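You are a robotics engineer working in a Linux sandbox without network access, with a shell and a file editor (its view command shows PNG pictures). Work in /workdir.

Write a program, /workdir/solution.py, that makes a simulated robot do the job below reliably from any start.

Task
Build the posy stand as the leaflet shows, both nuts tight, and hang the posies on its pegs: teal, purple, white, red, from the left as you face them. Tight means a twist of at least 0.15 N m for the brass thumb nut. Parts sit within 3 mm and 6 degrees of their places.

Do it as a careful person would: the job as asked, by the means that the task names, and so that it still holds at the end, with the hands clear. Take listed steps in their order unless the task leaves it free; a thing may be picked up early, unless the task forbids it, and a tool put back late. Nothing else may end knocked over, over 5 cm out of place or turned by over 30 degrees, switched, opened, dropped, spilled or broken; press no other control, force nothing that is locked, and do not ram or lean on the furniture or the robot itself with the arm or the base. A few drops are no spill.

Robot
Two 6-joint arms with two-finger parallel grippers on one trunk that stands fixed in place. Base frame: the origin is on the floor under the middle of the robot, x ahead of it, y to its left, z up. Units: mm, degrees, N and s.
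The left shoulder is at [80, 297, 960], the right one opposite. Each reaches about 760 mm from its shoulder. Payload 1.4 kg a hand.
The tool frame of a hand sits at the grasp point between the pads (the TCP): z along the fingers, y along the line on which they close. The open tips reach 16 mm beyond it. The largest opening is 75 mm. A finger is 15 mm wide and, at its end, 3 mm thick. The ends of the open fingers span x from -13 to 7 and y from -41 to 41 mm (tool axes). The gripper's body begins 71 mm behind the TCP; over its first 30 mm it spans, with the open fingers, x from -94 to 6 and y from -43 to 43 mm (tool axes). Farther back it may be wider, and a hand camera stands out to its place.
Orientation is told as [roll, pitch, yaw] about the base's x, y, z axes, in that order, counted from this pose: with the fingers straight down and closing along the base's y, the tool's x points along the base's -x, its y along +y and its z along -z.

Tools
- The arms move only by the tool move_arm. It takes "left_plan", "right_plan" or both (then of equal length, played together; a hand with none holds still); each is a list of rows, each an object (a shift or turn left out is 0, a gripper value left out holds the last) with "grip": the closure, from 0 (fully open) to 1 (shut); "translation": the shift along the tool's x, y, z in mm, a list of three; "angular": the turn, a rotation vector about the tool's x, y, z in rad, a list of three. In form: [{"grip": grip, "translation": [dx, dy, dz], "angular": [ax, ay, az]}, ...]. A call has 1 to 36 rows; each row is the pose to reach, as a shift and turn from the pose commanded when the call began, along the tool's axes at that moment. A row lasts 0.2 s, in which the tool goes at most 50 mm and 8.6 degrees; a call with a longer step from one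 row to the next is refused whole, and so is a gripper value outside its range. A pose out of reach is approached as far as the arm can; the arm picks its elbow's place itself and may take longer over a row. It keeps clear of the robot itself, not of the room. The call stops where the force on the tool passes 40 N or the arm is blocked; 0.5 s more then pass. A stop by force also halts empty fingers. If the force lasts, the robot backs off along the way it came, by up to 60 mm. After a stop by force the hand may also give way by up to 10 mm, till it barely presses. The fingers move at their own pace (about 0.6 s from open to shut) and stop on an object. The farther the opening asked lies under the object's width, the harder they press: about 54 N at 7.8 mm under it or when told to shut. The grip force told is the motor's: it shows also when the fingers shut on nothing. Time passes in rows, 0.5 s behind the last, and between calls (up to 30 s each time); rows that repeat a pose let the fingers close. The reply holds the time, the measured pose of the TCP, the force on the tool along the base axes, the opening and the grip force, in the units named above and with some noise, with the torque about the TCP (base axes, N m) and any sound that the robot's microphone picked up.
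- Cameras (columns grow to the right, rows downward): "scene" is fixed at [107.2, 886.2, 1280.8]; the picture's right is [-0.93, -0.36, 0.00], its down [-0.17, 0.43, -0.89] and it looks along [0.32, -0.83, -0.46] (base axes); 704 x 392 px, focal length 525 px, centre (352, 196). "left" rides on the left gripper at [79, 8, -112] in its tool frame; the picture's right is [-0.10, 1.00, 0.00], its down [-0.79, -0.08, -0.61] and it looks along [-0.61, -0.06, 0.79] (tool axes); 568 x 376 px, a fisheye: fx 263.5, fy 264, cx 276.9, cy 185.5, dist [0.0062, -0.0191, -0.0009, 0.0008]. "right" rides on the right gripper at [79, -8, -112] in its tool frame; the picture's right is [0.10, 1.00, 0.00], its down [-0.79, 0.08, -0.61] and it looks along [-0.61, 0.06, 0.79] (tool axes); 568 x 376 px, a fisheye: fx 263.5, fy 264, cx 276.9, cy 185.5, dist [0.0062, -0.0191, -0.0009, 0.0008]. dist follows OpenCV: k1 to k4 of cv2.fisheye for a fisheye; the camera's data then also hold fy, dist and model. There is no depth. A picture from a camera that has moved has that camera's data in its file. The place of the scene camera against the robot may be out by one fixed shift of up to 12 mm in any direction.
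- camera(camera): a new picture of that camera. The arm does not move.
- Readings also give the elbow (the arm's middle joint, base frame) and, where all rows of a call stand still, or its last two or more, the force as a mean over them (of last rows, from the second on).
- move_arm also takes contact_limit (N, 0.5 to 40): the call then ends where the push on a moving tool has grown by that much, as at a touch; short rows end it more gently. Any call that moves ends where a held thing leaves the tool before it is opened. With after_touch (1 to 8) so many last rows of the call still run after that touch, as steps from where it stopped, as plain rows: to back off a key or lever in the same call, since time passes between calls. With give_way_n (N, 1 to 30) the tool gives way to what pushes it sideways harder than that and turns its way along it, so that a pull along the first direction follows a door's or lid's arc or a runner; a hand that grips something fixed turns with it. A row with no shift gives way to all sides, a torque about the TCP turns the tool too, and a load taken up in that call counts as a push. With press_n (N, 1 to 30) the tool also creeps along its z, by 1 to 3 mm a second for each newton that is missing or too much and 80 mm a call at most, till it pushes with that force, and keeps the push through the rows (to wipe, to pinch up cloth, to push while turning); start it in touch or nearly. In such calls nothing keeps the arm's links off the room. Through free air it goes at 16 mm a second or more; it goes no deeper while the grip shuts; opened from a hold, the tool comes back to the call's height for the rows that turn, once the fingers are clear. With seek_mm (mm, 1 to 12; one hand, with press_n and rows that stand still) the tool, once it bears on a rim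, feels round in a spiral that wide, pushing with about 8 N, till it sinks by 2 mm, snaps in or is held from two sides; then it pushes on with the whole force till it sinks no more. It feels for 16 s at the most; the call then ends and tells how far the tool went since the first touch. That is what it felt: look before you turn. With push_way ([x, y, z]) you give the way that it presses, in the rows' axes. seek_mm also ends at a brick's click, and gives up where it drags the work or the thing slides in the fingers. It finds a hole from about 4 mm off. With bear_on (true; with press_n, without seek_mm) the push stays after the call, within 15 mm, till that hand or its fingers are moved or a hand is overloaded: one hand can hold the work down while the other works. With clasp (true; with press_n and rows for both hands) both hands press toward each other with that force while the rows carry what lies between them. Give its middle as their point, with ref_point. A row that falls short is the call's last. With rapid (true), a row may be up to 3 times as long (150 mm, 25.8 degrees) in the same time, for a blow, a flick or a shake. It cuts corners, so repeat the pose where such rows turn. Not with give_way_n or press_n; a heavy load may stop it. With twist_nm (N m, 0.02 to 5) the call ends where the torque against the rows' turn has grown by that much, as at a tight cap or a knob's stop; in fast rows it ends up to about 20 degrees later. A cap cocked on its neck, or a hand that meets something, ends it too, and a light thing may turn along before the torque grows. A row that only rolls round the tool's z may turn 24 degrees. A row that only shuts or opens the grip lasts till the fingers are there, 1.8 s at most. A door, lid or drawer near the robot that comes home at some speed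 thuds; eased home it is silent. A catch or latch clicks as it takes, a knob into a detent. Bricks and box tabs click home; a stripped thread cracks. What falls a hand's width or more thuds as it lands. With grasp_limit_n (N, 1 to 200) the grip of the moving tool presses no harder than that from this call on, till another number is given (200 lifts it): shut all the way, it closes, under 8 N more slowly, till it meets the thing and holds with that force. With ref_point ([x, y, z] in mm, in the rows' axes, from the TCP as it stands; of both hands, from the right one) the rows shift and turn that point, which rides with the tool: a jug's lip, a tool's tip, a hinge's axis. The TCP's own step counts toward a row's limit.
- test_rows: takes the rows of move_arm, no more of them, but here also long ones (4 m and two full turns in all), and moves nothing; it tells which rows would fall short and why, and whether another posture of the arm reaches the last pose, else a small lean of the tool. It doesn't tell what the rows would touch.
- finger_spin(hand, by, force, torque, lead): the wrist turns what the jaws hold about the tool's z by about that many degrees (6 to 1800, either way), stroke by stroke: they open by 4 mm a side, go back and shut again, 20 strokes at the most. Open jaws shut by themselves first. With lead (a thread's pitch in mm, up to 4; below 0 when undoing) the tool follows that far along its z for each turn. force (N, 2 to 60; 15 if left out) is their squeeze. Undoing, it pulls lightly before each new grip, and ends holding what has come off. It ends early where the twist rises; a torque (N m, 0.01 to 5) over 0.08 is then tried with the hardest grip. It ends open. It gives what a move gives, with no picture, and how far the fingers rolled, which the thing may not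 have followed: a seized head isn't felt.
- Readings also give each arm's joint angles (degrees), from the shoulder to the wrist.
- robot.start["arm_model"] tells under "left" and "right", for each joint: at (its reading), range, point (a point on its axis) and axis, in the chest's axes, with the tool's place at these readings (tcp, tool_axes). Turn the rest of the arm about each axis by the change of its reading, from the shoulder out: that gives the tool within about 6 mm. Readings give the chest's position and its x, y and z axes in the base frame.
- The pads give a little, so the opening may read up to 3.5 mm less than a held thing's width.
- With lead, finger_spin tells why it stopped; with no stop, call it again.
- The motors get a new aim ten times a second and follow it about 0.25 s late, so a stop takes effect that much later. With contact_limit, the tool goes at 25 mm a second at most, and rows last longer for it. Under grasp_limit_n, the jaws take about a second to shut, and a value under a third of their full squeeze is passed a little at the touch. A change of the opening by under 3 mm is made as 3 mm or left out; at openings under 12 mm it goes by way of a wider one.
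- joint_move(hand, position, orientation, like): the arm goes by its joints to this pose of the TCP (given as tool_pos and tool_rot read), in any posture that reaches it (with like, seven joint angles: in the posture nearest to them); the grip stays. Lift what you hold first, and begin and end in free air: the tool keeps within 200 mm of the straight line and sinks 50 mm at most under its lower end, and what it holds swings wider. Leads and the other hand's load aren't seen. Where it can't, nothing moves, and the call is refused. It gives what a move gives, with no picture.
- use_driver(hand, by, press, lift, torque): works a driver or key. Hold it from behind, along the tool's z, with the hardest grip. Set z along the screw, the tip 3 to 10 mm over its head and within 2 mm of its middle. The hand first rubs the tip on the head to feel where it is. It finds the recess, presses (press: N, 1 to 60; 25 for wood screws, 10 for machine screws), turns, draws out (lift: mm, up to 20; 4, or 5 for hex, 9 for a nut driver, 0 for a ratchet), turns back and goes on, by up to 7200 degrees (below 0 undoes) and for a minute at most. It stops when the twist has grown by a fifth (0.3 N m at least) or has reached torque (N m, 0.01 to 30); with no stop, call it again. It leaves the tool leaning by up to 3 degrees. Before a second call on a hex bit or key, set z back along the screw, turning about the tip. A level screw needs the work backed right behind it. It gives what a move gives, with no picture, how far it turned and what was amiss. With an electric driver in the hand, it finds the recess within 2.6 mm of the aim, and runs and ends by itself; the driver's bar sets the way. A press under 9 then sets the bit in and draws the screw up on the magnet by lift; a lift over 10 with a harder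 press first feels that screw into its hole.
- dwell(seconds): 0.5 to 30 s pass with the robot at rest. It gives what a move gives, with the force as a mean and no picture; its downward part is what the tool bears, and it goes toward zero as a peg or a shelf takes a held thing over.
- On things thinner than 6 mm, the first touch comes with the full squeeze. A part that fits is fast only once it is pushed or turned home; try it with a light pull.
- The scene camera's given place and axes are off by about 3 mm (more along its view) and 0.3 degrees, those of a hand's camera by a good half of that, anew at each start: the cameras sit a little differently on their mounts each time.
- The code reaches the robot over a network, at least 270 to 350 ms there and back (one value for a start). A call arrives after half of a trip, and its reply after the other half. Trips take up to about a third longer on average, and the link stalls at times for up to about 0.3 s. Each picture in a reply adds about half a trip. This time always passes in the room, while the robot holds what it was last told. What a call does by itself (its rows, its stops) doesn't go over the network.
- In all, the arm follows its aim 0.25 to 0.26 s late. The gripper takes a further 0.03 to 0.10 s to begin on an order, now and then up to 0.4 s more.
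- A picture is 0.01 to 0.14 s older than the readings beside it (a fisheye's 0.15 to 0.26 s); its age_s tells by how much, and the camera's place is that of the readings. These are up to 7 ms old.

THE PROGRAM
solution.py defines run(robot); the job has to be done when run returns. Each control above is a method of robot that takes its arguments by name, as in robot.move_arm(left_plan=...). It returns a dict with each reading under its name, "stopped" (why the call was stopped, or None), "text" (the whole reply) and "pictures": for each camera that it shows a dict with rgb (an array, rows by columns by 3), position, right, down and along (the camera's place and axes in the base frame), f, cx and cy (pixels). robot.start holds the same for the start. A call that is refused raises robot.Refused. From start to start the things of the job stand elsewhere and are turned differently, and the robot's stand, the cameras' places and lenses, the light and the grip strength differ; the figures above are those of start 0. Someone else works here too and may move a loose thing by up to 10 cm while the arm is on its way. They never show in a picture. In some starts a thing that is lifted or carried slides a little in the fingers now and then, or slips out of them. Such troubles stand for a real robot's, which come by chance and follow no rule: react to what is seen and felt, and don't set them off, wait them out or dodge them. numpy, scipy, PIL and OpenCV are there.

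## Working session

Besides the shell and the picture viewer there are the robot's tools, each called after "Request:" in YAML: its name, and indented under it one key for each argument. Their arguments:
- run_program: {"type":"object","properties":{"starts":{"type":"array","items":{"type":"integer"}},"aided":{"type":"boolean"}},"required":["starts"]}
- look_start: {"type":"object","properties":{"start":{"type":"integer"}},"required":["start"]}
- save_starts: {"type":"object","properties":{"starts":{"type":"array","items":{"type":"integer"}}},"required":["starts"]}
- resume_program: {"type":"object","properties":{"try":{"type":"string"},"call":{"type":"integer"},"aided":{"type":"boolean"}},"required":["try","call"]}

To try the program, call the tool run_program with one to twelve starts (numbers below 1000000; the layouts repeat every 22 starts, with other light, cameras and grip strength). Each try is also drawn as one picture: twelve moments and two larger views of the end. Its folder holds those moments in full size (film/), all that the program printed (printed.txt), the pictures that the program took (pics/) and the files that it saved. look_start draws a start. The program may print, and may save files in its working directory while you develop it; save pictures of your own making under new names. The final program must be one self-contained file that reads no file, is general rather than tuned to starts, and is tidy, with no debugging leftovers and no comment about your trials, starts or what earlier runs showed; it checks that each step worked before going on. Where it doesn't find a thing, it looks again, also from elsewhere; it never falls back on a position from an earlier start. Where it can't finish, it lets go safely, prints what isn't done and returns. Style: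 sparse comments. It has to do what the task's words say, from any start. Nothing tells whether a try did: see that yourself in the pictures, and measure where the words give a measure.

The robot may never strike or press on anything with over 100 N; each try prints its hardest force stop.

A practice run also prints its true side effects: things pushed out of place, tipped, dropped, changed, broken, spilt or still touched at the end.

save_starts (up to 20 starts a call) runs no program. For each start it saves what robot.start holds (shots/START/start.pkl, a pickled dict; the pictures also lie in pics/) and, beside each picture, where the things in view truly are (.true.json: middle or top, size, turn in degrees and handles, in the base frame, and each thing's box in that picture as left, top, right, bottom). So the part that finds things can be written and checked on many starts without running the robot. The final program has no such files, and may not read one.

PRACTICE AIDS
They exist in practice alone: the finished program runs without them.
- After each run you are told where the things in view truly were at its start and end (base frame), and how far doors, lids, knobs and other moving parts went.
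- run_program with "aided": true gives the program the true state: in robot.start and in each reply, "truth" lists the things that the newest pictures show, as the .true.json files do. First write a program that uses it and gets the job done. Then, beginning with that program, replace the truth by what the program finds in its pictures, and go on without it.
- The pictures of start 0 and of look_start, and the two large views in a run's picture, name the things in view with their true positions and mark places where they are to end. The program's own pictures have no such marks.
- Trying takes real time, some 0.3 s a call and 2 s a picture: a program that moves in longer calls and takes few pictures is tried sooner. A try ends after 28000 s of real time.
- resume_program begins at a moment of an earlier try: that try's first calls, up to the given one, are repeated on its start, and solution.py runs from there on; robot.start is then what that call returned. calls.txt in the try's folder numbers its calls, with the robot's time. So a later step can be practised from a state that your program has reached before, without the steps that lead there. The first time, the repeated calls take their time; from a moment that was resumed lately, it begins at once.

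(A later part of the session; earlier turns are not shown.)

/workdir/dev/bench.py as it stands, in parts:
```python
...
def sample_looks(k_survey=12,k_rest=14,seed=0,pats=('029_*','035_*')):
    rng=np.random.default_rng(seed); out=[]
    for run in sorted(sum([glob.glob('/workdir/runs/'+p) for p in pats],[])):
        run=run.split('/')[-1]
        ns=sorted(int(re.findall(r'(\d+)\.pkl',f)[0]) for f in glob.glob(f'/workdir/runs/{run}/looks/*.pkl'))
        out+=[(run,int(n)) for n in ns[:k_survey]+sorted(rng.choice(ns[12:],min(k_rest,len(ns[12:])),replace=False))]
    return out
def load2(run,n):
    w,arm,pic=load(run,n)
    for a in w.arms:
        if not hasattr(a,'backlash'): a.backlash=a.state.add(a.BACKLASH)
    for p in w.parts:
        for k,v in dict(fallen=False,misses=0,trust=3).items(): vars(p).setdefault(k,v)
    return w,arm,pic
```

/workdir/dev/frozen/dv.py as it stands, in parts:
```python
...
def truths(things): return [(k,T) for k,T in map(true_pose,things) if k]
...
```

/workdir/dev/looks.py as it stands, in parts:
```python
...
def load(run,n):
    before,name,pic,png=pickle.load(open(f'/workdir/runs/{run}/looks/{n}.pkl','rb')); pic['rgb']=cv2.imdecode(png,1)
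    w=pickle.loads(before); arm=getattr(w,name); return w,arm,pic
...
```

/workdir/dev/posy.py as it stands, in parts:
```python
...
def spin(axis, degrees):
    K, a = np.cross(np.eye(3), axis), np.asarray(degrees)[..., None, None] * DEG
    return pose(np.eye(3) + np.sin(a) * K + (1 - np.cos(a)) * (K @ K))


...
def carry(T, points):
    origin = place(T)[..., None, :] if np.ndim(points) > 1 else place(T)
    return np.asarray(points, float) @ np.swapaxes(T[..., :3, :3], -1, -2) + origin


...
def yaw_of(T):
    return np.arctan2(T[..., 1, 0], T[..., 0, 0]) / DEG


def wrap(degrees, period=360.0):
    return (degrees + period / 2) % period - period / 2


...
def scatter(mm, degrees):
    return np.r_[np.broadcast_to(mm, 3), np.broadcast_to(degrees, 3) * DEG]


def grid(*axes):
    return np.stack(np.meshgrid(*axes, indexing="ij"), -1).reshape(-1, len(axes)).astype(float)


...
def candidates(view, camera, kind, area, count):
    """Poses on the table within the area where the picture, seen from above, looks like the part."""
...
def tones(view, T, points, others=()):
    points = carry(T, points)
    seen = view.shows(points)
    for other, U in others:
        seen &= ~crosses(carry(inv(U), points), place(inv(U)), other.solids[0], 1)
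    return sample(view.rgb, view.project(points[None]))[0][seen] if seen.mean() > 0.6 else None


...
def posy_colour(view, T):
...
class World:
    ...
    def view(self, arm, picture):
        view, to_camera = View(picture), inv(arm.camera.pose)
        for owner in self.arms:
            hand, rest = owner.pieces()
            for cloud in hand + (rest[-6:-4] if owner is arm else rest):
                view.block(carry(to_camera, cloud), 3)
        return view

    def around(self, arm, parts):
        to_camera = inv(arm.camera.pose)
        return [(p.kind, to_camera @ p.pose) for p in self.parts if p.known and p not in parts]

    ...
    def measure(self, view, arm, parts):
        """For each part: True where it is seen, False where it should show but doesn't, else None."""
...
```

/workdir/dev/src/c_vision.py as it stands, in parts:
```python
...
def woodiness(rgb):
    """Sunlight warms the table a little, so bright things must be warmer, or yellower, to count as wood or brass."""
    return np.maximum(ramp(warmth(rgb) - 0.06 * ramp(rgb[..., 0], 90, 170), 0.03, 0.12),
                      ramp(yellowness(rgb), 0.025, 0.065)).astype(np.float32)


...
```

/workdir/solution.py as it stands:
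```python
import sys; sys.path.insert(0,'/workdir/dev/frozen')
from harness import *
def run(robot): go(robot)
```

```bash
cd /workdir/dev; cat harness.py launch.sh build.py bench.py; cat dv.py | head -80
```

```text
import sys,os,time,pickle,traceback
import functools
os.environ['OPENBLAS_NUM_THREADS']='1'
import posy
from dv import *
import dv
class Spy:
    def __init__(s,robot,n=0):
        s.r=robot; s.n=n; s.start=robot.start; s.Refused=robot.Refused; s.t=robot.start['t']; s.f=open('log.txt','a'); s.truth=[]
    def log(s,*a): print(f'[{s.n} {s.t:.0f}]',*a,file=s.f,flush=True)
    def __getattr__(s,name):
        def f(**k):
            s.n+=1; r=getattr(s.r,name)(**k); s.t=r.get('t',s.t); s.last=r
            if r.get('truth'): s.truth=r['truth']
            if r.get('stopped'): s.log('STOPPED',r['stopped'])
            if 'sound' in r.get('text','') or 'heard' in r.get('text',''): s.log('SOUND',[l for l in r['text'].split('\n') if 'sound' in l or 'heard' in l])
            return r
        return f
S=None; J=None; MOT=[]
def log(*a): S.log(*a)
def say(*a): print(f'[{S.n} {S.t:.0f}]',*a,flush=True); S.log(*a)
def short(T): return str(np.r_[place(T),Rotation.from_matrix((T@spin(Y,180))[:3,:3]).as_euler('xyz',degrees=True)].round(1))
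def instrument():
    R=posy.Rig; look=R.look; play=R.play
    def look2(self,arm):
        t=time.process_time(); before=pickle.dumps(self.world)
        view,seen=look(self,arm); pic=S.last['pictures'][arm.name]
        os.makedirs('looks',exist_ok=True)
        pickle.dump((before,arm.name,{k:v for k,v in pic.items() if k!='rgb'},cv2.imencode('.png',pic['rgb'])[1]),open(f'looks/{S.n}.pkl','wb'))
        if S.last.get('truth'): json.dump(S.last['truth'],open(f'looks/{S.n}.json','w'))
        log('look',arm.name,' '.join(f"{p.name}{'+' if r else '!'}"+(f'{p.edge.match:.2f}/{p.edge.firm:.2f}' if getattr(p,'edge',0) else '') for p,r in seen.items() if r is not None),f'{time.process_time()-t:.1f}s')
        return view,seen
    def play2(self,arm,path,grips=None,**o):
        q0=arm.q.copy(); c0=self.command(arm)
        try: play(self,arm,path,grips,**o)
        finally:
            MOT.append((S.n,arm.name,q0,c0,np.array(path),arm.q.copy(),arm.held and arm.held.name))
            log('  play',arm.name,len(path),short(arm.pose),'lag',((self.command(arm)-arm.q)/DEG).round(2),'F',S.last.get(arm.name+'_contact_force'),'T',arm.twist,'w',arm.opening)
    R.look=look2; R.play=play2
    for cls in (posy.Handler,posy.Job):
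        for name,f in list(vars(cls).items()):
            if callable(f) and name not in ('__init__','tightness','spots','in_the_way','make_way','post_costs','lying_parts','walls_and','stud','options','carry_to','post_options','posy_costs','posy_options','nut_options','rail_options','sweep','loose','coming','accessible','next_step','pinch','seize','fetch','make_ready','find','work','empty_hands','sees','unsettle','unfinished','withdraw','mount','let_go','plan') and not isinstance(f,staticmethod):
                def wrap_(f,name):
                    @functools.wraps(f)
                    def g(self,*a,**k):
                        log('>',name,*[x.name if hasattr(x,'name') else x for x in a if hasattr(x,'name') or isinstance(x,(int,float,str))])
                        try: return f(self,*a,**k)
                        except posy.Setback as e:
                            if not hasattr(e,'told'): e.told=1; say('SETBACK in',name,':',e)
                            raise
                    return g
                setattr(cls,name,wrap_(f,name))
def mark(job,tag,quiet=False,**extra):
    r=job.robot; job.robot=None
    pickle.dump((S.n,job,extra),open(f'state_{tag}.pkl','wb')); job.robot=r; quiet or say('MARK',tag)
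def begin(robot,state=None):
    global S,J
    instrument()
    if state:
        n,job,extra=pickle.load(open('/workdir/runs/'+state+'.pkl','rb')); S=Spy(robot,n); job.robot=S; job.extra=extra; upgrade(job)
    else: S=Spy(robot); job=posy.Job(S)
    J=job; return job
def end():
    pickle.dump(MOT,open('motion.pkl','wb')); say('END cpu',round(time.process_time()))
def truth(*names):
    return [(t['name'].split()[-1],t['centre'],t['yaw'],t['tilt']) for t in S.truth if any(n in t['name'] for n in names) and t['centre'][2]>(752 if 'base' in t['name'] else 770)]

def upgrade(job):
    for k,v in dict(complete=False,turned={n:0 for n in job.world.nuts}).items(): vars(job).setdefault(k,v)
    for a in job.world.arms:
        if not hasattr(a,'backlash'): a.backlash=a.state.add(a.BACKLASH)
    for p in job.world.parts:
        for k,v in dict(fallen=False,misses=0).items(): vars(p).setdefault(k,v)
class Until(Exception): pass
def go(robot,state=None,until=None):
    job=begin(robot,state); ns=job.next_step; names=[]
    def next_step():
        step=type(job).next_step(job); name=step[0].__name__
        del job.next_step; mark(job,f'{S.n}',quiet=True); job.next_step=next_step
        say('STEP',name,*[getattr(x,'name',x) for x in step[1:]])
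        if name==until: raise Until
        return step
    job.next_step=next_step
    try: job.work(); say('DONE'); job.withdraw()
    except DeadEnd as e: say('FAILED',e,job.unfinished()); job.withdraw()
    except Until: pass
    finally: end()
#!/bin/bash
# launch.sh "args of go"
cd /workdir/dev; python3 build.py; mkdir -p frozen; cp posy.py harness.py dv.py frozen/; rm -rf frozen/__pycache__
cat > /workdir/solution.py <<X
import sys; sys.path.insert(0,'/workdir/dev/frozen')
from harness import *
def run(robot): ${2:-go}(robot$1)
X
import glob,sys
def source(): return ''.join(open(f).read() for f in sorted(glob.glob('/workdir/dev/src/[a-z]_*.py')))
def load():
    import types
    open('/workdir/dev/posy.py','w').write(source())
if __name__=='__main__':
    load()
    if len(sys.argv)>1: open('/workdir/solution.py','w').write(source())
from looks import *
import re
def sample_looks(k_survey=12,k_rest=14,seed=0,pats=('029_*','035_*')):
    rng=np.random.default_rng(seed); out=[]
    for run in sorted(sum([glob.glob('/workdir/runs/'+p) for p in pats],[])):
        run=run.split('/')[-1]
        ns=sorted(int(re.findall(r'(\d+)\.pkl',f)[0]) for f in glob.glob(f'/workdir/runs/{run}/looks/*.pkl'))
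        out+=[(run,int(n)) for n in ns[:k_survey]+sorted(rng.choice(ns[12:],min(k_rest,len(ns[12:])),replace=False))]
    return out
def load2(run,n):
    w,arm,pic=load(run,n)
    for a in w.arms:
        if not hasattr(a,'backlash'): a.backlash=a.state.add(a.BACKLASH)
    for p in w.parts:
        for k,v in dict(fallen=False,misses=0,trust=3).items(): vars(p).setdefault(k,v)
    return w,arm,pic
from posy import *
import pickle,json,glob
np.set_printoptions(precision=2,suppress=True,linewidth=190)
def true_pose(t):
    n=t['name'];c=np.array(t['centre']);y=t['yaw']
    if 'stand base' in n: return 'base',pose(p=c-[0,0,13])@spin(Z,y)
    if 'square post' in n: return 'post',pose(p=c)@spin(Z,y+90)@shift(-114.5)
    if 'peg rail' in n: return 'rail',pose(p=c-[0,0,11])@spin(Z,y)@shift(0,17)
    if 'thumb' in n: return 'nut',pose(p=c-[0,0,7])
    if n.endswith(' posy'): return n.split()[0],pose(p=c)@spin(Z,y+90)
    return None,None
def truths(things): return [(k,T) for k,T in map(true_pose,things) if k]
def errors(w,tr):
    out=[]
    for p in w.parts:
        c=[T for k,T in tr if k==p.name]
        if not p.known: out.append((p.name,None)); continue
        if not c: out.append((p.name,'?')); continue
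        P=p.pose; T=min(c,key=lambda T:norm(place(T-P)))
        out.append((p.name,np.r_[place(P-T)[:2],0 if p.kind is NUT else wrap(yaw_of(P)-yaw_of(T))]))
    return out
def overlay(w,arm,view,rgb,sc=2,parts=None):
    im=cv2.resize(rgb[:,:,::-1].copy(),None,fx=sc,fy=sc,interpolation=cv2.INTER_CUBIC)
    m=cv2.resize((view.free<9e3).astype(np.uint8),None,fx=sc,fy=sc,interpolation=cv2.INTER_NEAREST)
    cv2.drawContours(im,cv2.findContours(m,cv2.RETR_LIST,cv2.CHAIN_APPROX_NONE)[0],-1,(255,128,0),1)
    for p in parts or w.parts:
        if not p.known: continue
        e=trace(view,p.kind,inv(arm.camera.pose)@p.pose,w.around(arm,[p]))
        if e is None: continue
        off,q=view.edges(e.uv,e.normal,e.sort,2)
        for uv,o,k in zip(e.uv,off,q):
            cv2.circle(im,tuple(np.int32(((uv+.5)*sc-.5)*16)),20,(0,255,0) if abs(o)<1 and k>0.3 else (0,0,255),-1,cv2.LINE_AA,4)
    return im
Kind.__reduce__=lambda s:s.name.upper()
```

```bash
cd /workdir/dev; python3 build.py x; wc -l ../solution.py
```

```text
1927 ../solution.py
```

Request:
run_program:
  starts: [238,239]

```text
start 238: the program ran to its end; ended at 2358 s after 820 calls; force stops 0; side effects: none; picture: runs/036_start238/film.png
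truly, at the start (base frame, mm): stand base middle [579.0, 115.0, 753.0], turned -111.0 degrees; square post middle [581.0, 317.0, 751.0], turned -90.0 degrees; square post middle [526.0, 370.0, 751.0], turned -94.0 degrees; peg rail middle [398.0, 78.0, 751.0], turned -100.0 degrees; teal posy middle [562.0, -209.0, 751.0], turned -73.0 degrees; purple posy middle [325.0, -199.0, 751.0], turned -104.0 degrees; white posy middle [334.0, -120.0, 751.0], turned -90.0 degrees; red posy middle [538.0, -107.0, 751.0], turned -81.0 degrees; brass thumb nut middle [257.0, 176.0, 747.0], turned -73.0 degrees; brass thumb nut middle [258.0, -19.0, 747.0], turned 124.0 degrees; red berry cluster middle [522.0, 567.0, 766.0], turned 169.0 degrees
truly, at the end (base frame, mm): stand base middle [457.0, 95.0, 753.0], turned -85.0 degrees; square post middle [446.0, 230.0, 861.0], turned -88.0 degrees; square post middle [469.0, -39.0, 861.0], turned -87.0 degrees; peg rail middle [440.0, 94.0, 952.0], turned -85.0 degrees; teal posy middle [435.0, 184.0, 891.0], turned -86.0 degrees; purple posy middle [433.0, 123.0, 892.0], turned -85.0 degrees; white posy middle [446.0, 64.0, 891.0], turned -86.0 degrees; red posy middle [443.0, 4.0, 893.0], turned -85.0 degrees; brass thumb nut middle [446.0, 230.0, 970.0], turned -37.0 degrees; brass thumb nut middle [469.0, -39.0, 970.0], turned -21.0 degrees; red berry cluster middle [522.0, 567.0, 766.0], turned 169.0 degrees; cream rose middle [522.0, 643.0, 766.0], turned 132.0 degrees; teal succulent middle [600.0, 567.0, 765.0], turned -117.0 degrees
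Setback: the rail isn't where it was
The stand is built and the posies hang on it.

start 239: the program ran to its end; ended at 1181 s after 427 calls; force stops 0; side effects: none; picture: runs/036_start239/film.png
truly, at the start (base frame, mm): stand base middle [584.0, 104.0, 753.0], turned -68.0 degrees; square post middle [559.0, 309.0, 751.0], turned -88.0 degrees; square post middle [532.0, 407.0, 751.0], turned -70.0 degrees; peg rail middle [390.0, 84.0, 751.0], turned -97.0 degrees; teal posy middle [617.0, -196.0, 751.0], turned -97.0 degrees; purple posy middle [383.0, -218.0, 751.0], turned -73.0 degrees; white posy middle [315.0, -125.0, 751.0], turned -95.0 degrees; red posy middle [569.0, -116.0, 751.0], turned -91.0 degrees; brass thumb nut middle [280.0, 180.0, 747.0], turned 57.0 degrees; brass thumb nut middle [239.0, -44.0, 747.0], turned 54.0 degrees
truly, at the end (base frame, mm): stand base middle [474.0, 65.0, 753.0], turned -93.0 degrees; square post middle [480.0, 200.0, 860.0], turned 176.0 degrees; square post middle [467.0, -70.0, 860.0], turned 176.0 degrees; peg rail middle [456.0, 65.0, 952.0], turned -93.0 degrees; teal posy middle [617.0, -196.0, 751.0], turned -97.0 degrees; purple posy middle [383.0, -218.0, 751.0], turned -73.0 degrees; white posy middle [315.0, -125.0, 751.0], turned -95.0 degrees; red posy middle [568.0, -115.0, 751.0], turned -85.0 degrees; brass thumb nut middle [280.0, 180.0, 747.0], turned 57.0 degrees; brass thumb nut middle [239.0, -44.0, 747.0], turned 54.0 degrees; red berry cluster middle [522.0, 567.0, 766.0], turned 169.0 degrees; cream rose middle [522.0, 643.0, 766.0], turned 132.0 degrees; teal succulent middle [600.0, 567.0, 765.0], turned -117.0 degrees
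Setback: the post slipped out
Setback: the rail isn't where it was
Setback: can't get at the nut
Setback: can't get at the nut
Setback: can't get at the nut
Setback: can't get at the nut
Setback: can't get at the nut
Setback: can't get at the nut
Setback: can't get at the nut
Setback: can't get at the nut
Setback: can't get at the nut
Setback: can't get at the nut
Setback: can't get at the nut
Setback: can't get at the nut
Setback: can't get at the nut
Setback: can't get at the nut
Setback: can't get at the nut
Setback: can't get at the nut
Setback: can't get at the nut
Setback: can't get at the nut
Setback: can't get at the nut
Setback: can't get at the nut
Setback: can't get at the nut
Setback: can't get at the nut
Setback: can't get at the nut
Stopped: too many setbacks. Not done: the teal isn't on the stand; the purple isn't on the stand; the white isn't on the stand; the red isn't on the stand; the nut isn't on the stand; the nut isn't on the stand; a nut isn't tight; a nut isn't tight.
```

View /workdir/runs/036_start239/film.png

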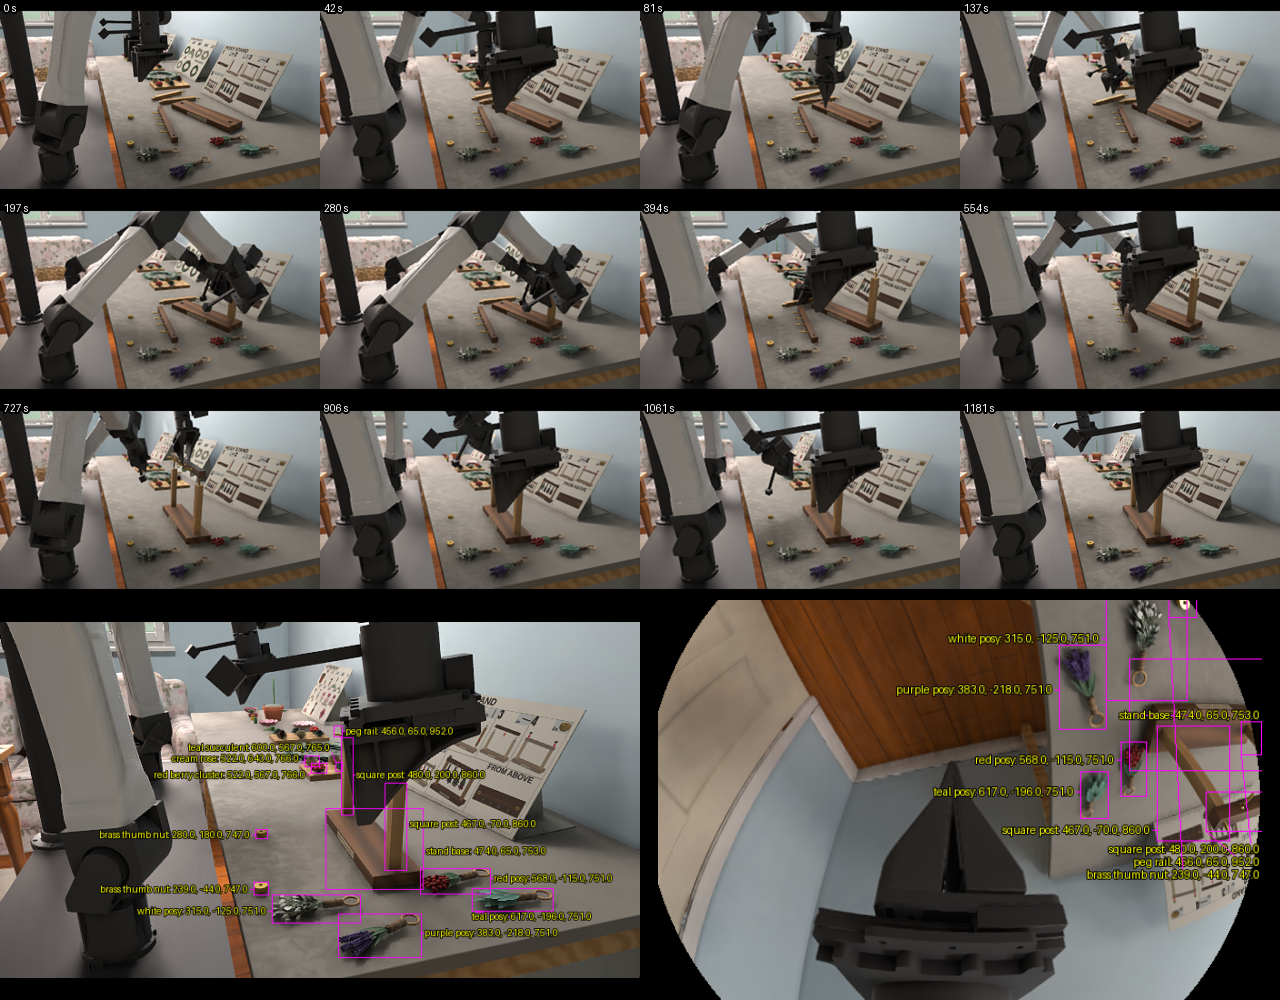

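```bash
cd /workdir/dev; cat looks.py lk.py bA.py c1.py q3.py; ls /workdir/runs/036_start239/pics | head -50
```

```text
# python3 looks.py RUN "n1 n2:part:zoom ..." cols
from dv import *
import sys
from sheet import sheet
def load(run,n):
    before,name,pic,png=pickle.load(open(f'/workdir/runs/{run}/looks/{n}.pkl','rb')); pic['rgb']=cv2.imdecode(png,1)
    w=pickle.loads(before); arm=getattr(w,name); return w,arm,pic
if __name__=='__main__':
    ims=[]
    for a in sys.argv[2].split():
        n,*z=a.split(':'); w,arm,pic=load(sys.argv[1],n); v=w.view(arm,pic); seen=w.observe(v,arm)
        if z:
            x,y,sc=map(int,z[:3]); im=overlay(w,arm,v,pic['rgb'],sc) if len(z)<4 else cv2.resize(pic['rgb'][:,:,::-1],None,fx=sc,fy=sc,interpolation=cv2.INTER_CUBIC)
            im=np.pad(im,((400,400),(500,500),(0,0)))[y*sc+400-282:y*sc+400+282,x*sc+500-426:x*sc+500+426].copy()
        else: im=overlay(w,arm,v,pic['rgb'],1.5)
        cv2.putText(im,n+arm.name[0],(5,20),0,0.7,(0,255,255),2); ims.append(im)
    sheet(ims,int(sys.argv[3]) if len(sys.argv)>3 else 2,'/workdir/view/a.png')
# python3 lk.py "RUN/n[:x:y:zoom[:raw]] ..." cols [scale]
from looks import *
ims=[]; s0=float(sys.argv[3]) if len(sys.argv)>3 else 1.5
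for a in sys.argv[1].split():
    rn,*z=a.split(':'); run,n=rn.split('/'); run=[r.split('/')[-1] for r in glob.glob('/workdir/runs/*'+run)][-1]
    w,arm,pic=load(run,n); v=w.view(arm,pic); seen=w.observe(v,arm)
    W,Hh=int(568*s0),int(376*s0)
    if len(z)>1:
        x,y,sc=map(int,z[:3]); im=overlay(w,arm,v,pic['rgb'],sc) if len(z)<4 else cv2.resize(pic['rgb'][:,:,::-1],None,fx=sc,fy=sc,interpolation=cv2.INTER_CUBIC)
        im=np.pad(im,((500,500),(500,500),(0,0)))[y*sc+500-Hh//2:y*sc+500-Hh//2+Hh,x*sc+500-W//2:x*sc+500-W//2+W].copy()
    elif z: im=cv2.resize(np.uint8(np.clip({'r':pic['rgb'],'b':v.rgb,'w':np.dstack([v.wood*255]*3)}[z[0]],0,255))[:,:,::-1],(W,Hh),interpolation=cv2.INTER_CUBIC)
    else: im=overlay(w,arm,v,pic['rgb'],s0)
    cv2.putText(im,rn+arm.name[0],(5,20),0,0.6,(0,255,255),2); ims.append(im)
sheet(ims,int(sys.argv[2]),'/workdir/view/a.png')
from bench import *
out={}
for run,n in sample_looks(0,26):
    if run in ('035_start229',): continue
    w,arm,pic=load2(run,n); v=w.view(arm,pic); known=[p for p in w.parts if p.known]
    seen=w.measure(v,arm,known)
    for i,p in enumerate(w.parts):
        if seen.get(p) is not None: out[run,n,i]=(p.kind.name,seen[p],p.edge.match,p.edge.firm,p.pose,p.edge)
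pickle.dump(out,open(sys.argv[1],'wb'))
from looks import *
import re
CORE={'post':grid(np.arange(30,190,6),(-5,5),(-5,5)),'rail':grid(np.arange(-120,121,8),(-5,5),(6,16)),'base':grid(np.arange(-110,111,20),(-20,0,20),(20,)),
 'nut':carry(spin(Z,np.arange(0,360,20)),np.array([[7,0,9.],[6,0,12]])).reshape(-1,3),'posy':grid(np.arange(12,37,2),(-2,2),(0,))}
out=[]
rng=np.random.default_rng(0)
for run in sorted(glob.glob('/workdir/runs/029_*')+glob.glob('/workdir/runs/035_*')):
    run=run.split('/')[-1]
    if run in('035_start229',): continue
    ns=sorted(int(re.findall(r'(\d+)\.pkl',f)[0]) for f in glob.glob(f'/workdir/runs/{run}/looks/*.pkl'))
    ns=[n for n in ns if n>10]
    for n in ns[:12]+list(rng.choice(ns[12:],min(14,len(ns)-12),replace=False)) if len(ns)>14 else ns:
        try: w,arm,pic=load(run,n)
        except Exception as e: continue
        for a in w.arms:
            if not hasattr(a,'backlash'): a.backlash=a.state.add(a.BACKLASH)
        v=w.view(arm,pic); known=[p for p in w.parts if p.known]
        seen=w.measure(v,arm,known)
        for p in known:
            if seen[p] and p.edge.match>0.85 and p.edge.share>0.7:
                rgb=tones(v,p.edge.pose,CORE[p.kind.name],w.around(arm,[p]))
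                if rgb is None: continue
                m=np.median(rgb,0); out.append((run,n,p.kind.name,p.parent is None,*m,np.mean(woodiness(rgb)),norm(place(p.edge.pose))))
pickle.dump(out,open('/tmp/c1.pkl','wb'))
from looks import *
run=sys.argv[1]; ims=[]
for n in sys.argv[3].split():
    w,arm,pic=load(run,n); v=w.view(arm,pic); kind=globals()[sys.argv[2]]
    w.measure(v,arm,[p for p in w.parts if p.known])
    cam=arm.camera.pose
    for ch in candidates(v,cam,kind,w.AREA,8):
        for T in ch:
            e,=fit(v,[(kind,inv(cam)@T)],np.diag(scatter((6,6,8),(2,2,4))**2),w.around(arm,[p for p in w.parts if p.kind is kind]),w.rng)
            print(n,place(T).round(),round(yaw_of(T)),e and (round(e.match,2),round(e.firm,2),round(e.share,2),round(e.weight.sum()),posy_colour(v,e.pose) if kind is POSY else ''))
    ims+= [np.uint8(np.clip(v.rgb[:,:,::-1],0,255)),cv2.cvtColor(np.uint8(v.wood*255),cv2.COLOR_GRAY2BGR)]
sheet(ims,2,'/workdir/view/a.png')
000_left.json
000_left.png
000_right.json
000_right.png
000_scene.json
000_scene.png
004_left.json
004_left.png
008_right.json
008_right.png
011_left.json
011_left.png
014_left.json
014_left.png
017_left.json
017_left.png
020_left.json
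020_left.png
023_left.json
023_left.png
026_left.json
026_left.png
030_right.json
030_right.png
033_right.json
033_right.png
036_right.json
036_right.png
039_right.json
039_right.png
042_right.json
042_right.png
045_right.json
045_right.png
051_left.json
051_left.png
061_left.json
061_left.png
070_left.json
070_left.png
084_left.json
084_left.png
085_right.json
085_right.png
089_left.json
089_left.png
090_right.json
090_right.png
092_left.json
092_left.png
```

```bash
cd /workdir/runs; for f in */log.txt; do grep -n "slipped out" $f | while IFS=: read n rest; do echo "== $f $rest"; head -n $n $f | grep -E "play|SOUND|> " | tail -n 5 | cut -c1-110; done; done 2>/dev/null | head -150
```

```text
== 024_start102/log.txt [100 260] SETBACK in plant_post : the post slipped out
[98 252]   play left 2 [430.  347.9 759.8   0.   16.2  14.2] lag [ 0.05 -0.17  0.15 -0.21  0.02  0.14] F [-0.4
[98 252] > seize left post
[99 255]   play left 9 [430.1 347.7 804.2  -0.1  16.2  14.2] lag [ 0.01 -0.21 -0.02  0.24  0.13  0.02] F [-1. 
[100 260] SOUND ['heard: thud']
[100 260]   play left 44 [436.3 327.  838.5 -26.5  -6.8  -8.4] lag [0. 0. 0. 0. 0. 0.] F [-0.2  0.4 -0.3] w 0.
== 024_start102/log.txt [215 632] SETBACK in pick : the rail slipped out
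[212 625]   play left 14 [348.4 315.3 761.5  -0.3 -34.8 -16.2] lag [-0.23  0.1   0.12 -0.51  0.24 -0.12] F [-0
[213 628]   play left 10 [349.3 315.2 762.2  -0.  -35.  -16.3] lag [-0.11  0.3   0.04 -0.44  0.09 -0.08] F [ 0
[214 629]   play left 2 [349.3 315.5 762.1   0.1 -35.  -16.4] lag [-0.15  0.27  0.03 -0.38  0.07 -0.18] F [ 0.
[214 629] > seize left rail
[215 632]   play left 10 [352.  315.7 808.    0.5 -35.7 -16.6] lag [0. 0. 0. 0. 0. 0.] F [ 1.5 -0.4 -1.3] w 0.
== 024_start110/log.txt [127 380] SETBACK in pick : the white slipped out
[124 373]   play left 14 [317.  -80.5 761.7  -0.5 -12.5   3.7] lag [ 0.08 -0.01  0.13 -0.16  0.23 -0.03] F [ 1
[125 376]   play left 10 [317.8 -79.3 761.   -0.3 -12.5   3.8] lag [ 0.01 -0.1   0.16 -0.19  0.07 -0.01] F [ 0
[126 378]   play left 2 [318.2 -80.  762.3  -0.3 -12.6   3.8] lag [ 0.01 -0.12  0.52 -0.54  0.07 -0.01] F [-0.
[126 378] > seize left white
[127 380]   play left 10 [318.  -79.3 804.7  -0.  -12.4   3.8] lag [0. 0. 0. 0. 0. 0.] F [-0.1 -0.2 -0.7] w 0.
== 024_start9/log.txt [81 234] SETBACK in plant_post : the post slipped out
[78 220]   play left 10 [476.5 318.4 762.1  -0.1  10.8   5.5] lag [ 0.03  0.36 -0.51  0.27  0.09 -0.06] F [ 1.
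[79 221]   play left 2 [476.6 318.2 762.1  -0.1  10.8   5.5] lag [ 0.05  0.33 -0.44  0.23  0.1  -0.04] F [-0.7
[79 221] > seize left post
[80 224]   play left 10 [477.7 318.9 806.   -0.1  10.8   5.5] lag [-0.05 -0.48  0.07  0.28  0.02  0.04] F [ 1.
[81 234]   play left 53 [533.2 332.3 902.2  -3.3 -53.2   0.3] lag [0. 0. 0. 0. 0. 0.] F [0.8 1.  1.2] w 0.0
== 028_start9/log.txt [570 1894] SETBACK in hang : the red slipped out
[566 1865]   play right 10 [ 461.9 -112.7  760.7    0.3    3.7    2.6] lag [-0.14  0.45 -0.71  0.2   0.08  0.2
[567 1866]   play right 2 [ 461.8 -112.7  760.7    0.3    3.7    2.7] lag [-0.15  0.47 -0.74  0.21  0.09  0.32
[568 1869]   play right 9 [ 461.2 -113.   801.6    0.2    4.     2.6] lag [-0.09 -0.17 -0.68  0.35  0.08  0.03
[570 1894] SOUND ['heard: thud']
[570 1894]   play right 65 [331.5  10.1 953.   28.2 -55.7 -50.5] lag [0. 0. 0. 0. 0. 0.] F [0.2, 0.8, 0.4] T -
== 029_start203/log.txt [225 689] SETBACK in start_nut : the nut slipped out
[222 680]   play right 14 [ 336.3 -122.4  760.6   -0.2  -30.    32.4] lag [-0.02  0.   -0.17  0.03  0.01  0.26
[223 681]   play right 2 [ 335.8 -122.9  760.5   -0.2  -29.9   32.2] lag [-0.02  0.05 -0.23 -0.06  0.1   0.09]
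[224 684]   play right 9 [ 335.6 -122.7  804.4   -0.2  -29.7   32.1] lag [-0.07 -0.43 -0.07 -0.11  0.06 -0.13]
[225 689] SOUND ['heard: thud']
[225 689]   play right 45 [329.1 -80.4 920.7   4.1 -13.8  -7.1] lag [0. 0. 0. 0. 0. 0.] F [-1.6, -2.4, -1.3] T
== 029_start203/log.txt [384 1183] SETBACK in put_down : the nut slipped out
[383 1174]   play right 21 [ 475.7 -133.3  996.5   -1.1  -15.8   -6.3] lag [ 0.    0.51  1.   -0.4  -0.06  0.0
[383 1174] > lay_aside right
[383 1174] > put_down right
[384 1183] SOUND ['heard: thud']
[384 1183]   play right 60 [261.4 -49.5 947.1  15.1  -2.   32.6] lag [0. 0. 0. 0. 0. 0.] F [-0.2, 0.2, 1.6] T 
== 029_start205/log.txt [74 228] SETBACK in pick : the post slipped out
[70 217]   play left 10 [673.2 327.5 789.2   0.  -38.2   2.1] lag [-0.05 -0.03  0.09  0.01  0.17 -0.12] F [0.0
[71 221]   play left 14 [673.4 326.7 762.2  -0.1 -38.2   2.3] lag [ 0.02  0.06  0.21 -0.15  0.12  0.05] F [-3.
[72 224]   play left 10 [671.7 326.9 758.1   0.  -37.9   2.2] lag [-0.   -0.14 -0.13  0.16  0.12 -0.02] F [-0.
[73 226]   play left 2 [671.7 327.1 758.9   0.1 -37.8   2.1] lag [-0.01 -0.14  0.12 -0.18  0.09 -0.1 ] F [-0.2
[74 228]   play left 10 [672.8 325.8 801.1   0.3 -38.2   2. ] lag [0. 0. 0. 0. 0. 0.] F [-2.0, 0.8, -2.0] T -0
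== 029_start206/log.txt [92 261] SETBACK in pick : the post slipped out
[88 250]   play left 2 [427.7 300.6 807.8   0.1  15.6  32.7] lag [ 0.17  0.26  0.02  0.01 -0.14  0.09] F [-0.9
[89 253]   play left 12 [424.1 300.1 789.2   0.   16.1  32.5] lag [ 0.04 -0.03  0.08 -0.15 -0.02  0.08] F [-0.
[90 257]   play left 14 [425.1 299.3 761.4  -0.1  15.9  32.2] lag [ 0.19 -0.02  0.19 -0.09 -0.02 -0.03] F [-1.
[91 258]   play left 2 [425.  299.5 761.4  -0.1  15.9  32.3] lag [ 0.15  0.02  0.12 -0.05 -0.    0.04] F [2.4,
[92 261]   play left 10 [423.2 299.7 805.1   0.1  16.2  32.3] lag [0. 0. 0. 0. 0. 0.] F [-0.1, 0.0, -0.1] T 0.
== 035_start220/log.txt [185 532] SETBACK in put_down : the rail slipped out
[182 524]   play left 14 [351.5 284.4 760.8  -0.3 -13.9  84.1] lag [-0.05  0.09 -0.12  0.18  0.02 -0.02] F [-1
[183 526]   play left 2 [351.3 284.6 760.9  -0.2 -13.8  84.1] lag [-0.14  0.08 -0.06  0.05  0.12 -0.08] F [-0.
[184 528]   play left 10 [350.  284.9 803.2   0.1 -13.8  84. ] lag [-0.11 -0.6  -0.44  0.37 -0.   -0.08] F [0.
[184 528] > put_down left
[185 532]   play left 21 [400.5 328.9 808.7  -0.5 -13.3  49.3] lag [0. 0. 0. 0. 0. 0.] F [-1.0, 0.2, -1.1] T 0
== 035_start220/log.txt [643 1983] SETBACK in hang : the purple slipped out
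[639 1966]   play right 10 [ 372.  -190.1  788.4   -0.2   24.5    0.1] lag [-0.04  0.36 -0.66  0.37 -0.25 -0.2
[640 1970]   play right 14 [ 371.8 -190.3  761.2   -0.4   24.7    0.1] lag [-0.08  0.26 -0.55  0.2  -0.18 -0.3
[641 1972]   play right 2 [ 372.1 -190.1  760.7   -0.4   24.6    0.1] lag [-0.11  0.25 -0.59  0.36 -0.17 -0.35
[642 1974]   play right 9 [ 371.8 -190.2  804.    -0.4   24.6    0.1] lag [-0.05  0.09 -0.63  0.6  -0.08 -0.25
[643 1983]   play right 76 [ 396.6 -155.9  905.1   26.7    7.6   23.1] lag [0. 0. 0. 0. 0. 0.] F [-0.3, 0.4, 0
== 035_start224/log.txt [631 1918] SETBACK in pick : the purple slipped out
[627 1907]   play right 2 [ 327.2 -309.2  807.2   -1.    23.9   -0.8] lag [ 0.21  0.14  0.47 -0.46  0.13  0.11
[628 1910]   play right 12 [ 325.9 -307.7  790.4   -0.8   24.    -0.7] lag [ 0.04  0.08  0.36 -0.38 -0.01  0.1
[629 1914]   play right 14 [ 325.5 -308.1  761.4   -0.9   24.1   -0.8] lag [ 0.04 -0.04  0.34 -0.33  0.16 -0.0
[630 1916]   play right 2 [ 325.4 -308.   761.3   -0.9   24.1   -0.8] lag [ 0.02 -0.04  0.3  -0.3   0.15 -0.02
[631 1918]   play right 9 [ 323.1 -308.5  796.8   -0.9   24.4   -0.8] lag [0. 0. 0. 0. 0. 0.] F [1.0, 0.7, -1.
== 035_start234/log.txt [40 130] SETBACK in pick : the post slipped out
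[36 119]   play left 2 [493.  256.8 806.9   0.2 -13.5   1.7] lag [-0.02  0.22  0.02 -0.55  0.    0.1 ] F [-0.7
[37 122]   play left 12 [494.8 255.3 788.5  -0.1 -13.9   1.8] lag [-0.04  0.06 -0.06  0.02  0.14  0.13] F [-0.
[38 126]   play left 14 [494.6 255.2 759.9   0.  -13.7   1.5] lag [ 0.05 -0.14  0.18 -0.2   0.06 -0.02] F [-1.
[39 127]   play left 2 [494.8 254.9 760.    0.1 -13.8   1.5] lag [ 0.09 -0.09  0.12 -0.1   0.04  0.01] F [-0.4
[40 130]   play left 10 [495.9 255.5 803.2  -0.1 -13.9   1.7] lag [0. 0. 0. 0. 0. 0.] F [1.0, -0.3, 0.5] T 0.0
== 035_start234/log.txt [396 1065] SETBACK in pick : the rail slipped out
[392 1054]   play left 12 [392.1 325.1 789.7   0.7 -34.2 -11.7] lag [-1.54 -1.27  1.93 -1.05  0.55 -0.94] F [0
[393 1057]   play left 10 [389.7 323.2 792.    0.6 -35.2 -12. ] lag [-1.51 -1.26  1.66 -1.03  0.59 -1.11] F [0
[394 1061]   play left 14 [384.3 322.9 761.7   0.2 -34.7 -11.5] lag [-1.57 -1.06  1.78 -1.39  0.56 -1.04] F [0
[395 1063]   play left 2 [384.  322.7 761.6   0.2 -34.7 -11.5] lag [-1.54 -1.04  1.7  -1.32  0.54 -1.02] F [0.
[396 1065]   play left 10 [389.4 323.2 807.4   0.5 -35.7 -11.8] lag [0. 0. 0. 0. 0. 0.] F [-2.7, -1.0, -0.4] T
== 035_start236/log.txt [182 446] SETBACK in pick : the rail slipped out
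[178 435]   play left 2 [433.9  39.9 808.1   0.6  -0.  -97.7] lag [-0.09  0.61 -0.56  0.45 -0.16 -0.09] F [-0.
[179 438]   play left 12 [431.9  38.1 788.6   0.1  -0.  -97.8] lag [ 0.06  0.09 -0.02 -0.14  0.01  0.1 ] F [-2
[180 442]   play left 14 [432.1  39.  759.    0.1  -0.2 -97.7] lag [-0.07  0.18 -0.5   0.35  0.21  0.02] F [0.
[181 443]   play left 2 [432.5  38.4 759.9   0.2  -0.1 -97.7] lag [-0.    0.13 -0.2   0.14  0.07  0.09] F [-0.
[182 446]   play left 10 [433.6  38.6 804.1   0.2   0.2 -97.8] lag [0. 0. 0. 0. 0. 0.] F [0.2, -0.4, -0.3] T 0
== 035_start236/log.txt [252 655] SETBACK in pick : the rail slipped out
[248 644]   play left 2 [ 283.4  126.2  806.8   -0.1  -35.  -100.9] lag [-0.18 -0.07  0.12 -0.15 -0.21  0.28] 
[249 648]   play left 12 [ 280.1  124.1  789.6   -0.   -34.9 -101.6] lag [-0.04 -0.12  0.06 -0.28  0.05 -0.32]
[250 651]   play left 14 [ 279.8  124.   761.9   -0.2  -34.8 -101.2] lag [ 0.04 -0.03  0.12 -0.41 -0.03  0.08]
[251 653]   play left 2 [ 280.3  123.8  761.7    0.1  -34.9 -101.4] lag [ 0.   -0.04 -0.01 -0.03  0.01  0.01] 
[252 655]   play left 10 [ 281.3  123.4  795.     0.2  -35.1 -101.4] lag [0. 0. 0. 0. 0. 0.] F [1.1, -1.2, -1.
```

```bash
cd /workdir/dev; ls /workdir/runs; for r in /workdir/runs/029_* /workdir/runs/035_*; do echo $r $(ls $r/looks/*.pkl | wc -l) $(ls $r/looks/*.json 2>/dev/null | wc -l); done; cat > bB.py <<'E'
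from bench import *
import os
CORE={'post':grid(np.arange(30,190,6),(-5,5),(-5,5)),'rail':grid(np.arange(-120,121,8),(-5,5),(6,16)),'base':grid(np.arange(-110,111,20),(-20,0,20),(20,)),
 'nut':carry(spin(Z,np.arange(0,360,20)),np.array([[7,0,9.],[6,0,12]])).reshape(-1,3),'posy':grid(np.arange(12,37,2),(-2,2),(0,))}
out=[]; k=int(sys.argv[1])
looks=sample_looks(12,6,seed=1)
for run,n in looks[k::2]:
    f=f'/workdir/runs/{run}/looks/{n}.json'
    if not os.path.exists(f): continue
    tr=truths([t for t in json.load(open(f)) if t['centre'][2]<760])
    w,arm,pic=load2(run,n); v=w.view(arm,pic); known=[p for p in w.parts if p.known]
    if known and not(run=='035_start229'): w.measure(v,arm,known)
    for p in w.parts:
        if p.parent is None and (p.kind is not BASE or not any(q.parent is p for q in w.parts)): p.known=False
    cam=arm.camera.pose; prior=np.diag(scatter((6,6,8),(2,2,4))**2); around=w.around(arm,[])
    for kind in (RAIL,BASE,POST,POSY,NUT):
        if kind is BASE and w.base.known: continue
        mine=[T for name,T in tr if name==kind.name or (kind is POSY and name in COLOURS)]
        for rank,ch in enumerate(candidates(v,cam,kind,w.AREA,6)):
            for j,T in enumerate(ch):
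                e,=fit(v,[(kind,inv(cam)@T)],prior,around,w.rng)
                if not e or e.match<0.5: continue
                P=cam@e.pose; mid=kind.middle*(kind is not POSY)+(kind is POSY)*RING*X
                d=[(norm((carry(P,mid)-carry(U,mid))[:2]),0 if kind is NUT else abs(wrap(yaw_of(P)-yaw_of(U),180 if kind is BASE else 360))) for U in mine]
                d=min(d,default=(999,0))
                rgb=tones(v,e.pose,CORE[kind.name],around)
                out.append(dict(run=run,n=n,kind=kind.name,rank=rank,j=j,d=d,P=P,match=e.match,firm=e.firm,share=e.share,wsum=e.weight.sum(),dist=norm(carry(e.pose,mid)),rgb=rgb,local=e.local,hit=e.hit,w=e.w,sort=e.sort,uv=e.uv.mean(0),colour=posy_colour(v,e.pose) if kind is POSY else None))
pickle.dump(out,open(f'/tmp/B{k}.pkl','wb'))
E
export OMP_NUM_THREADS=1 OPENBLAS_NUM_THREADS=1; (time python3 bB.py 0) > a.log 2>&1 & (time python3 bB.py 1) > b.log 2>&1; wait; cat a.log b.log
```

```text
003_start7
004_start0
005_start0
006_start1
006_start19
006_start4
006_start9
007_start22
008_start22
009_start4
010_start4
011_start4
012_start4
013_start4
014_start4
015_start4
016_start4
017_start4
018_start4
019_start4
020_start4
021_start4
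022_start4
023_start4
023_start9
024_start102
024_start110
024_start4
024_start9
025_start4
026_start4
027_start4
028_start9
029_start200
029_start201
029_start203
029_start205
029_start206
029_start208
029_start209
029_start210
030_start209
031_start209
032_start209
033_start1
034_start203
035_start220
035_start221
035_start224
035_start226
035_start229
035_start233
035_start234
035_start235
035_start236
035_start237
036_start238
036_start239
/workdir/runs/029_start200 195 195
/workdir/runs/029_start201 113 113
/workdir/runs/029_start203 117 117
/workdir/runs/029_start205 99 99
/workdir/runs/029_start206 160 160
/workdir/runs/029_start208 109 109
/workdir/runs/029_start209 372 372
/workdir/runs/029_start210 107 107
/workdir/runs/035_start220 177 177
/workdir/runs/035_start221 113 113
/workdir/runs/035_start224 190 190
/workdir/runs/035_start226 146 146
/workdir/runs/035_start229 42 42
/workdir/runs/035_start233 220 220
/workdir/runs/035_start234 442 442
/workdir/runs/035_start235 144 144
/workdir/runs/035_start236 211 211
/workdir/runs/035_start237 218 218
Still running in the background as job /tmp/bash_jobs.1000/4bbe9e895974 (pid 7491).
```

```bash
cd /workdir/dev; cat a.log b.log; cat > bBc.py <<'E'
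from dv import *
import sys
R=pickle.load(open('/tmp/B0.pkl','rb'))+pickle.load(open('/tmp/B1.pkl','rb'))
def weakest(r,size=30):
    x=r['local'][:,0]; lo,hi={'post':(0,229.5),'rail':(-152,152),'base':(-160,160),'nut':(-12,12),'posy':(10,68)}[r['kind']]
    n=max(1,round((hi-lo)/size)); b=np.clip(((x-lo)/(hi-lo)*n).astype(int),0,n-1)
    W=np.bincount(b,r['w'],n); Hh=np.bincount(b,r['w']*r['hit'],n)
    return ((Hh+1.0)/(W+1.0)).min()
for r in R:
    r['ok']=r['d'][0]<{'nut':22,'posy':22}.get(r['kind'],22) and r['d'][1]<15
    r['weak']=weakest(r)
    if r['rgb'] is None: r['fill']=r['hue']=np.nan
    else:
        m=np.median(r['rgb'],0); r['hue']=(m[0]-m[1])/max(m[0]-m[2],1); r['fill']=np.mean(woodiness(r['rgb']))
    r['old']=r['match']>=0.72 and r['firm']>=0.35 and r['share']>=0.8 and r['wsum']>=18
if __name__=='__main__':
  for k in ('base','rail','post','posy','nut'):
    A=[r for r in R if r['kind']==k]; T=[r for r in A if r['ok'] and r['old']]; F=[r for r in A if not r['ok'] and r['old']]
    print(k,'true',sum(r['ok'] for r in A),'accepted',len(T),'false accepted',len(F))
    for f in ('match','firm','weak','fill','hue','dist','wsum'):
        print('   ',f,np.nanpercentile([r[f] for r in T],[1,5,25,50,75,95,99]),'| false',np.nanpercentile([r[f] for r in F],[0,25,50,75,95,100]) if F else '')
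E
python3 bBc.py
```

```text
real	12m13.164s
user	11m27.018s
sys	0m7.426s

real	12m5.556s
user	11m22.397s
sys	0m6.887s
base true 193 accepted 131 false accepted 11
    match [0.73 0.74 0.78 0.86 0.95 0.99 1.  ] | false [0.75 0.78 0.83 0.91 0.96 0.98]
    firm [0.37 0.44 0.53 0.62 0.85 0.95 1.  ] | false [0.36 0.48 0.58 0.77 0.9  0.92]
    weak [0.33 0.44 0.62 0.64 0.81 0.96 1.  ] | false [0.39 0.5  0.56 0.73 0.87 0.9 ]
    fill [0.97 1.   1.   1.   1.   1.   1.  ] | false [1. 1. 1. 1. 1. 1.]
    hue [0.55 0.56 0.57 0.59 0.61 0.64 0.67] | false [0.56 0.57 0.57 0.61 0.62 0.62]
    dist [332.18 360.28 394.45 452.86 501.67 581.02 622.64] | false [325.5  405.29 450.77 479.66 614.46 696.35]
    wsum [112.16 117.44 131.7  136.   139.91 149.31 150.76] | false [113.51 123.34 132.4  134.64 143.92 148.66]
rail true 123 accepted 88 false accepted 46
    match [0.83 0.86 0.95 0.97 0.98 1.   1.  ] | false [0.75 0.76 0.77 0.79 0.94 1.  ]
    firm [0.66 0.68 0.83 0.91 0.96 0.99 0.99] | false [0.35 0.37 0.4  0.44 0.81 0.99]
    weak [0.52 0.62 0.83 0.9  0.92 0.98 0.99] | false [0.1  0.64 0.67 0.67 0.84 0.98]
    fill [0.38 0.54 0.98 1.   1.   1.   1.  ] | false [0.66 1.   1.   1.   1.   1.  ]
    hue [0.53 0.55 0.58 0.6  0.66 0.71 0.73] | false [0.54 0.57 0.59 0.64 0.69 0.71]
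    dist [280.43 292.65 352.93 416.73 462.31 550.19 592.07] | false [328.06 422.04 453.48 474.72 548.61 584.34]
    wsum [122.21 126.54 145.41 151.44 155.17 158.38 159.71] | false [ 99.25 140.97 145.23 147.53 150.88 155.74]
post true 549 accepted 433 false accepted 459
    match [0.74 0.79 0.91 0.95 0.97 0.99 1.  ] | false [0.72 0.75 0.78 0.81 0.91 1.  ]
    firm [0.55 0.64 0.8  0.88 0.92 0.98 1.  ] | false [0.35 0.49 0.57 0.65 0.85 1.  ]
    weak [0.48 0.6  0.74 0.86 0.91 0.98 1.  ] | false [0.08 0.25 0.33 0.48 0.82 1.  ]
    fill [0.68 0.76 0.97 1.   1.   1.   1.  ] | false [0.68 0.98 1.   1.   1.   1.  ]
    hue [0.22 0.31 0.42 0.44 0.46 0.53 0.58] | false [-0.17  0.42  0.45  0.49  0.62  0.78]
    dist [260.98 339.09 423.65 501.25 620.8  752.2  817.46] | false [279.62 461.01 530.41 662.26 811.02 946.38]
    wsum [ 69.04  81.43  95.9  105.86 113.99 119.07 120.51] | false [ 36.18  92.82 105.01 111.63 117.94 121.87]
posy true 334 accepted 319 false accepted 48
    match [0.76 0.81 0.89 0.95 0.98 1.   1.  ] | false [0.72 0.75 0.87 0.91 0.97 1.  ]
    firm [0.69 0.76 0.83 0.9  0.95 1.   1.  ] | false [0.51 0.71 0.81 0.89 0.94 1.  ]
    weak [0.53 0.6  0.74 0.87 0.94 1.   1.  ] | false [0.26 0.7  0.8  0.87 0.94 1.  ]
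    fill [0.78 0.84 0.93 0.98 1.   1.   1.  ] | false [0.67 0.94 0.99 1.   1.   1.  ]
    hue [0.27 0.41 0.49 0.51 0.53 0.58 0.59] | false [0.16 0.49 0.54 0.78 1.   1.  ]
    dist [205.16 261.99 324.61 409.72 477.3  565.91 614.48] | false [238.15 389.15 502.16 573.64 664.26 728.55]
    wsum [23.1  27.34 32.33 37.65 43.46 44.   44.  ] | false [20.43 27.83 31.   35.13 38.4  40.78]
nut true 247 accepted 223 false accepted 60
    match [0.74 0.8  0.93 0.96 0.98 1.   1.  ] | false [0.72 0.73 0.75 0.82 0.93 0.98]
    firm [0.7  0.77 0.89 0.93 0.98 1.   1.  ] | false [0.61 0.72 0.78 0.83 0.92 0.97]
    weak [0.75 0.81 0.93 0.96 0.98 1.   1.  ] | false [0.73 0.74 0.76 0.83 0.93 0.98]
    fill [0.49 0.96 1.   1.   1.   1.   1.  ] | false [0.38 0.97 1.   1.   1.   1.  ]
    hue [-0.2  -0.13  0.1   0.26  0.3   0.34  0.4 ] | false [0.25 0.43 0.55 0.97 1.   1.01]
    dist [204.07 285.26 345.47 376.59 432.3  513.67 590.51] | false [297.19 379.29 425.93 498.68 701.15 765.31]
    wsum [21.69 25.81 31.17 36.02 40.25 44.78 49.45] | false [18.13 25.47 31.36 35.   41.4  45.39]
```

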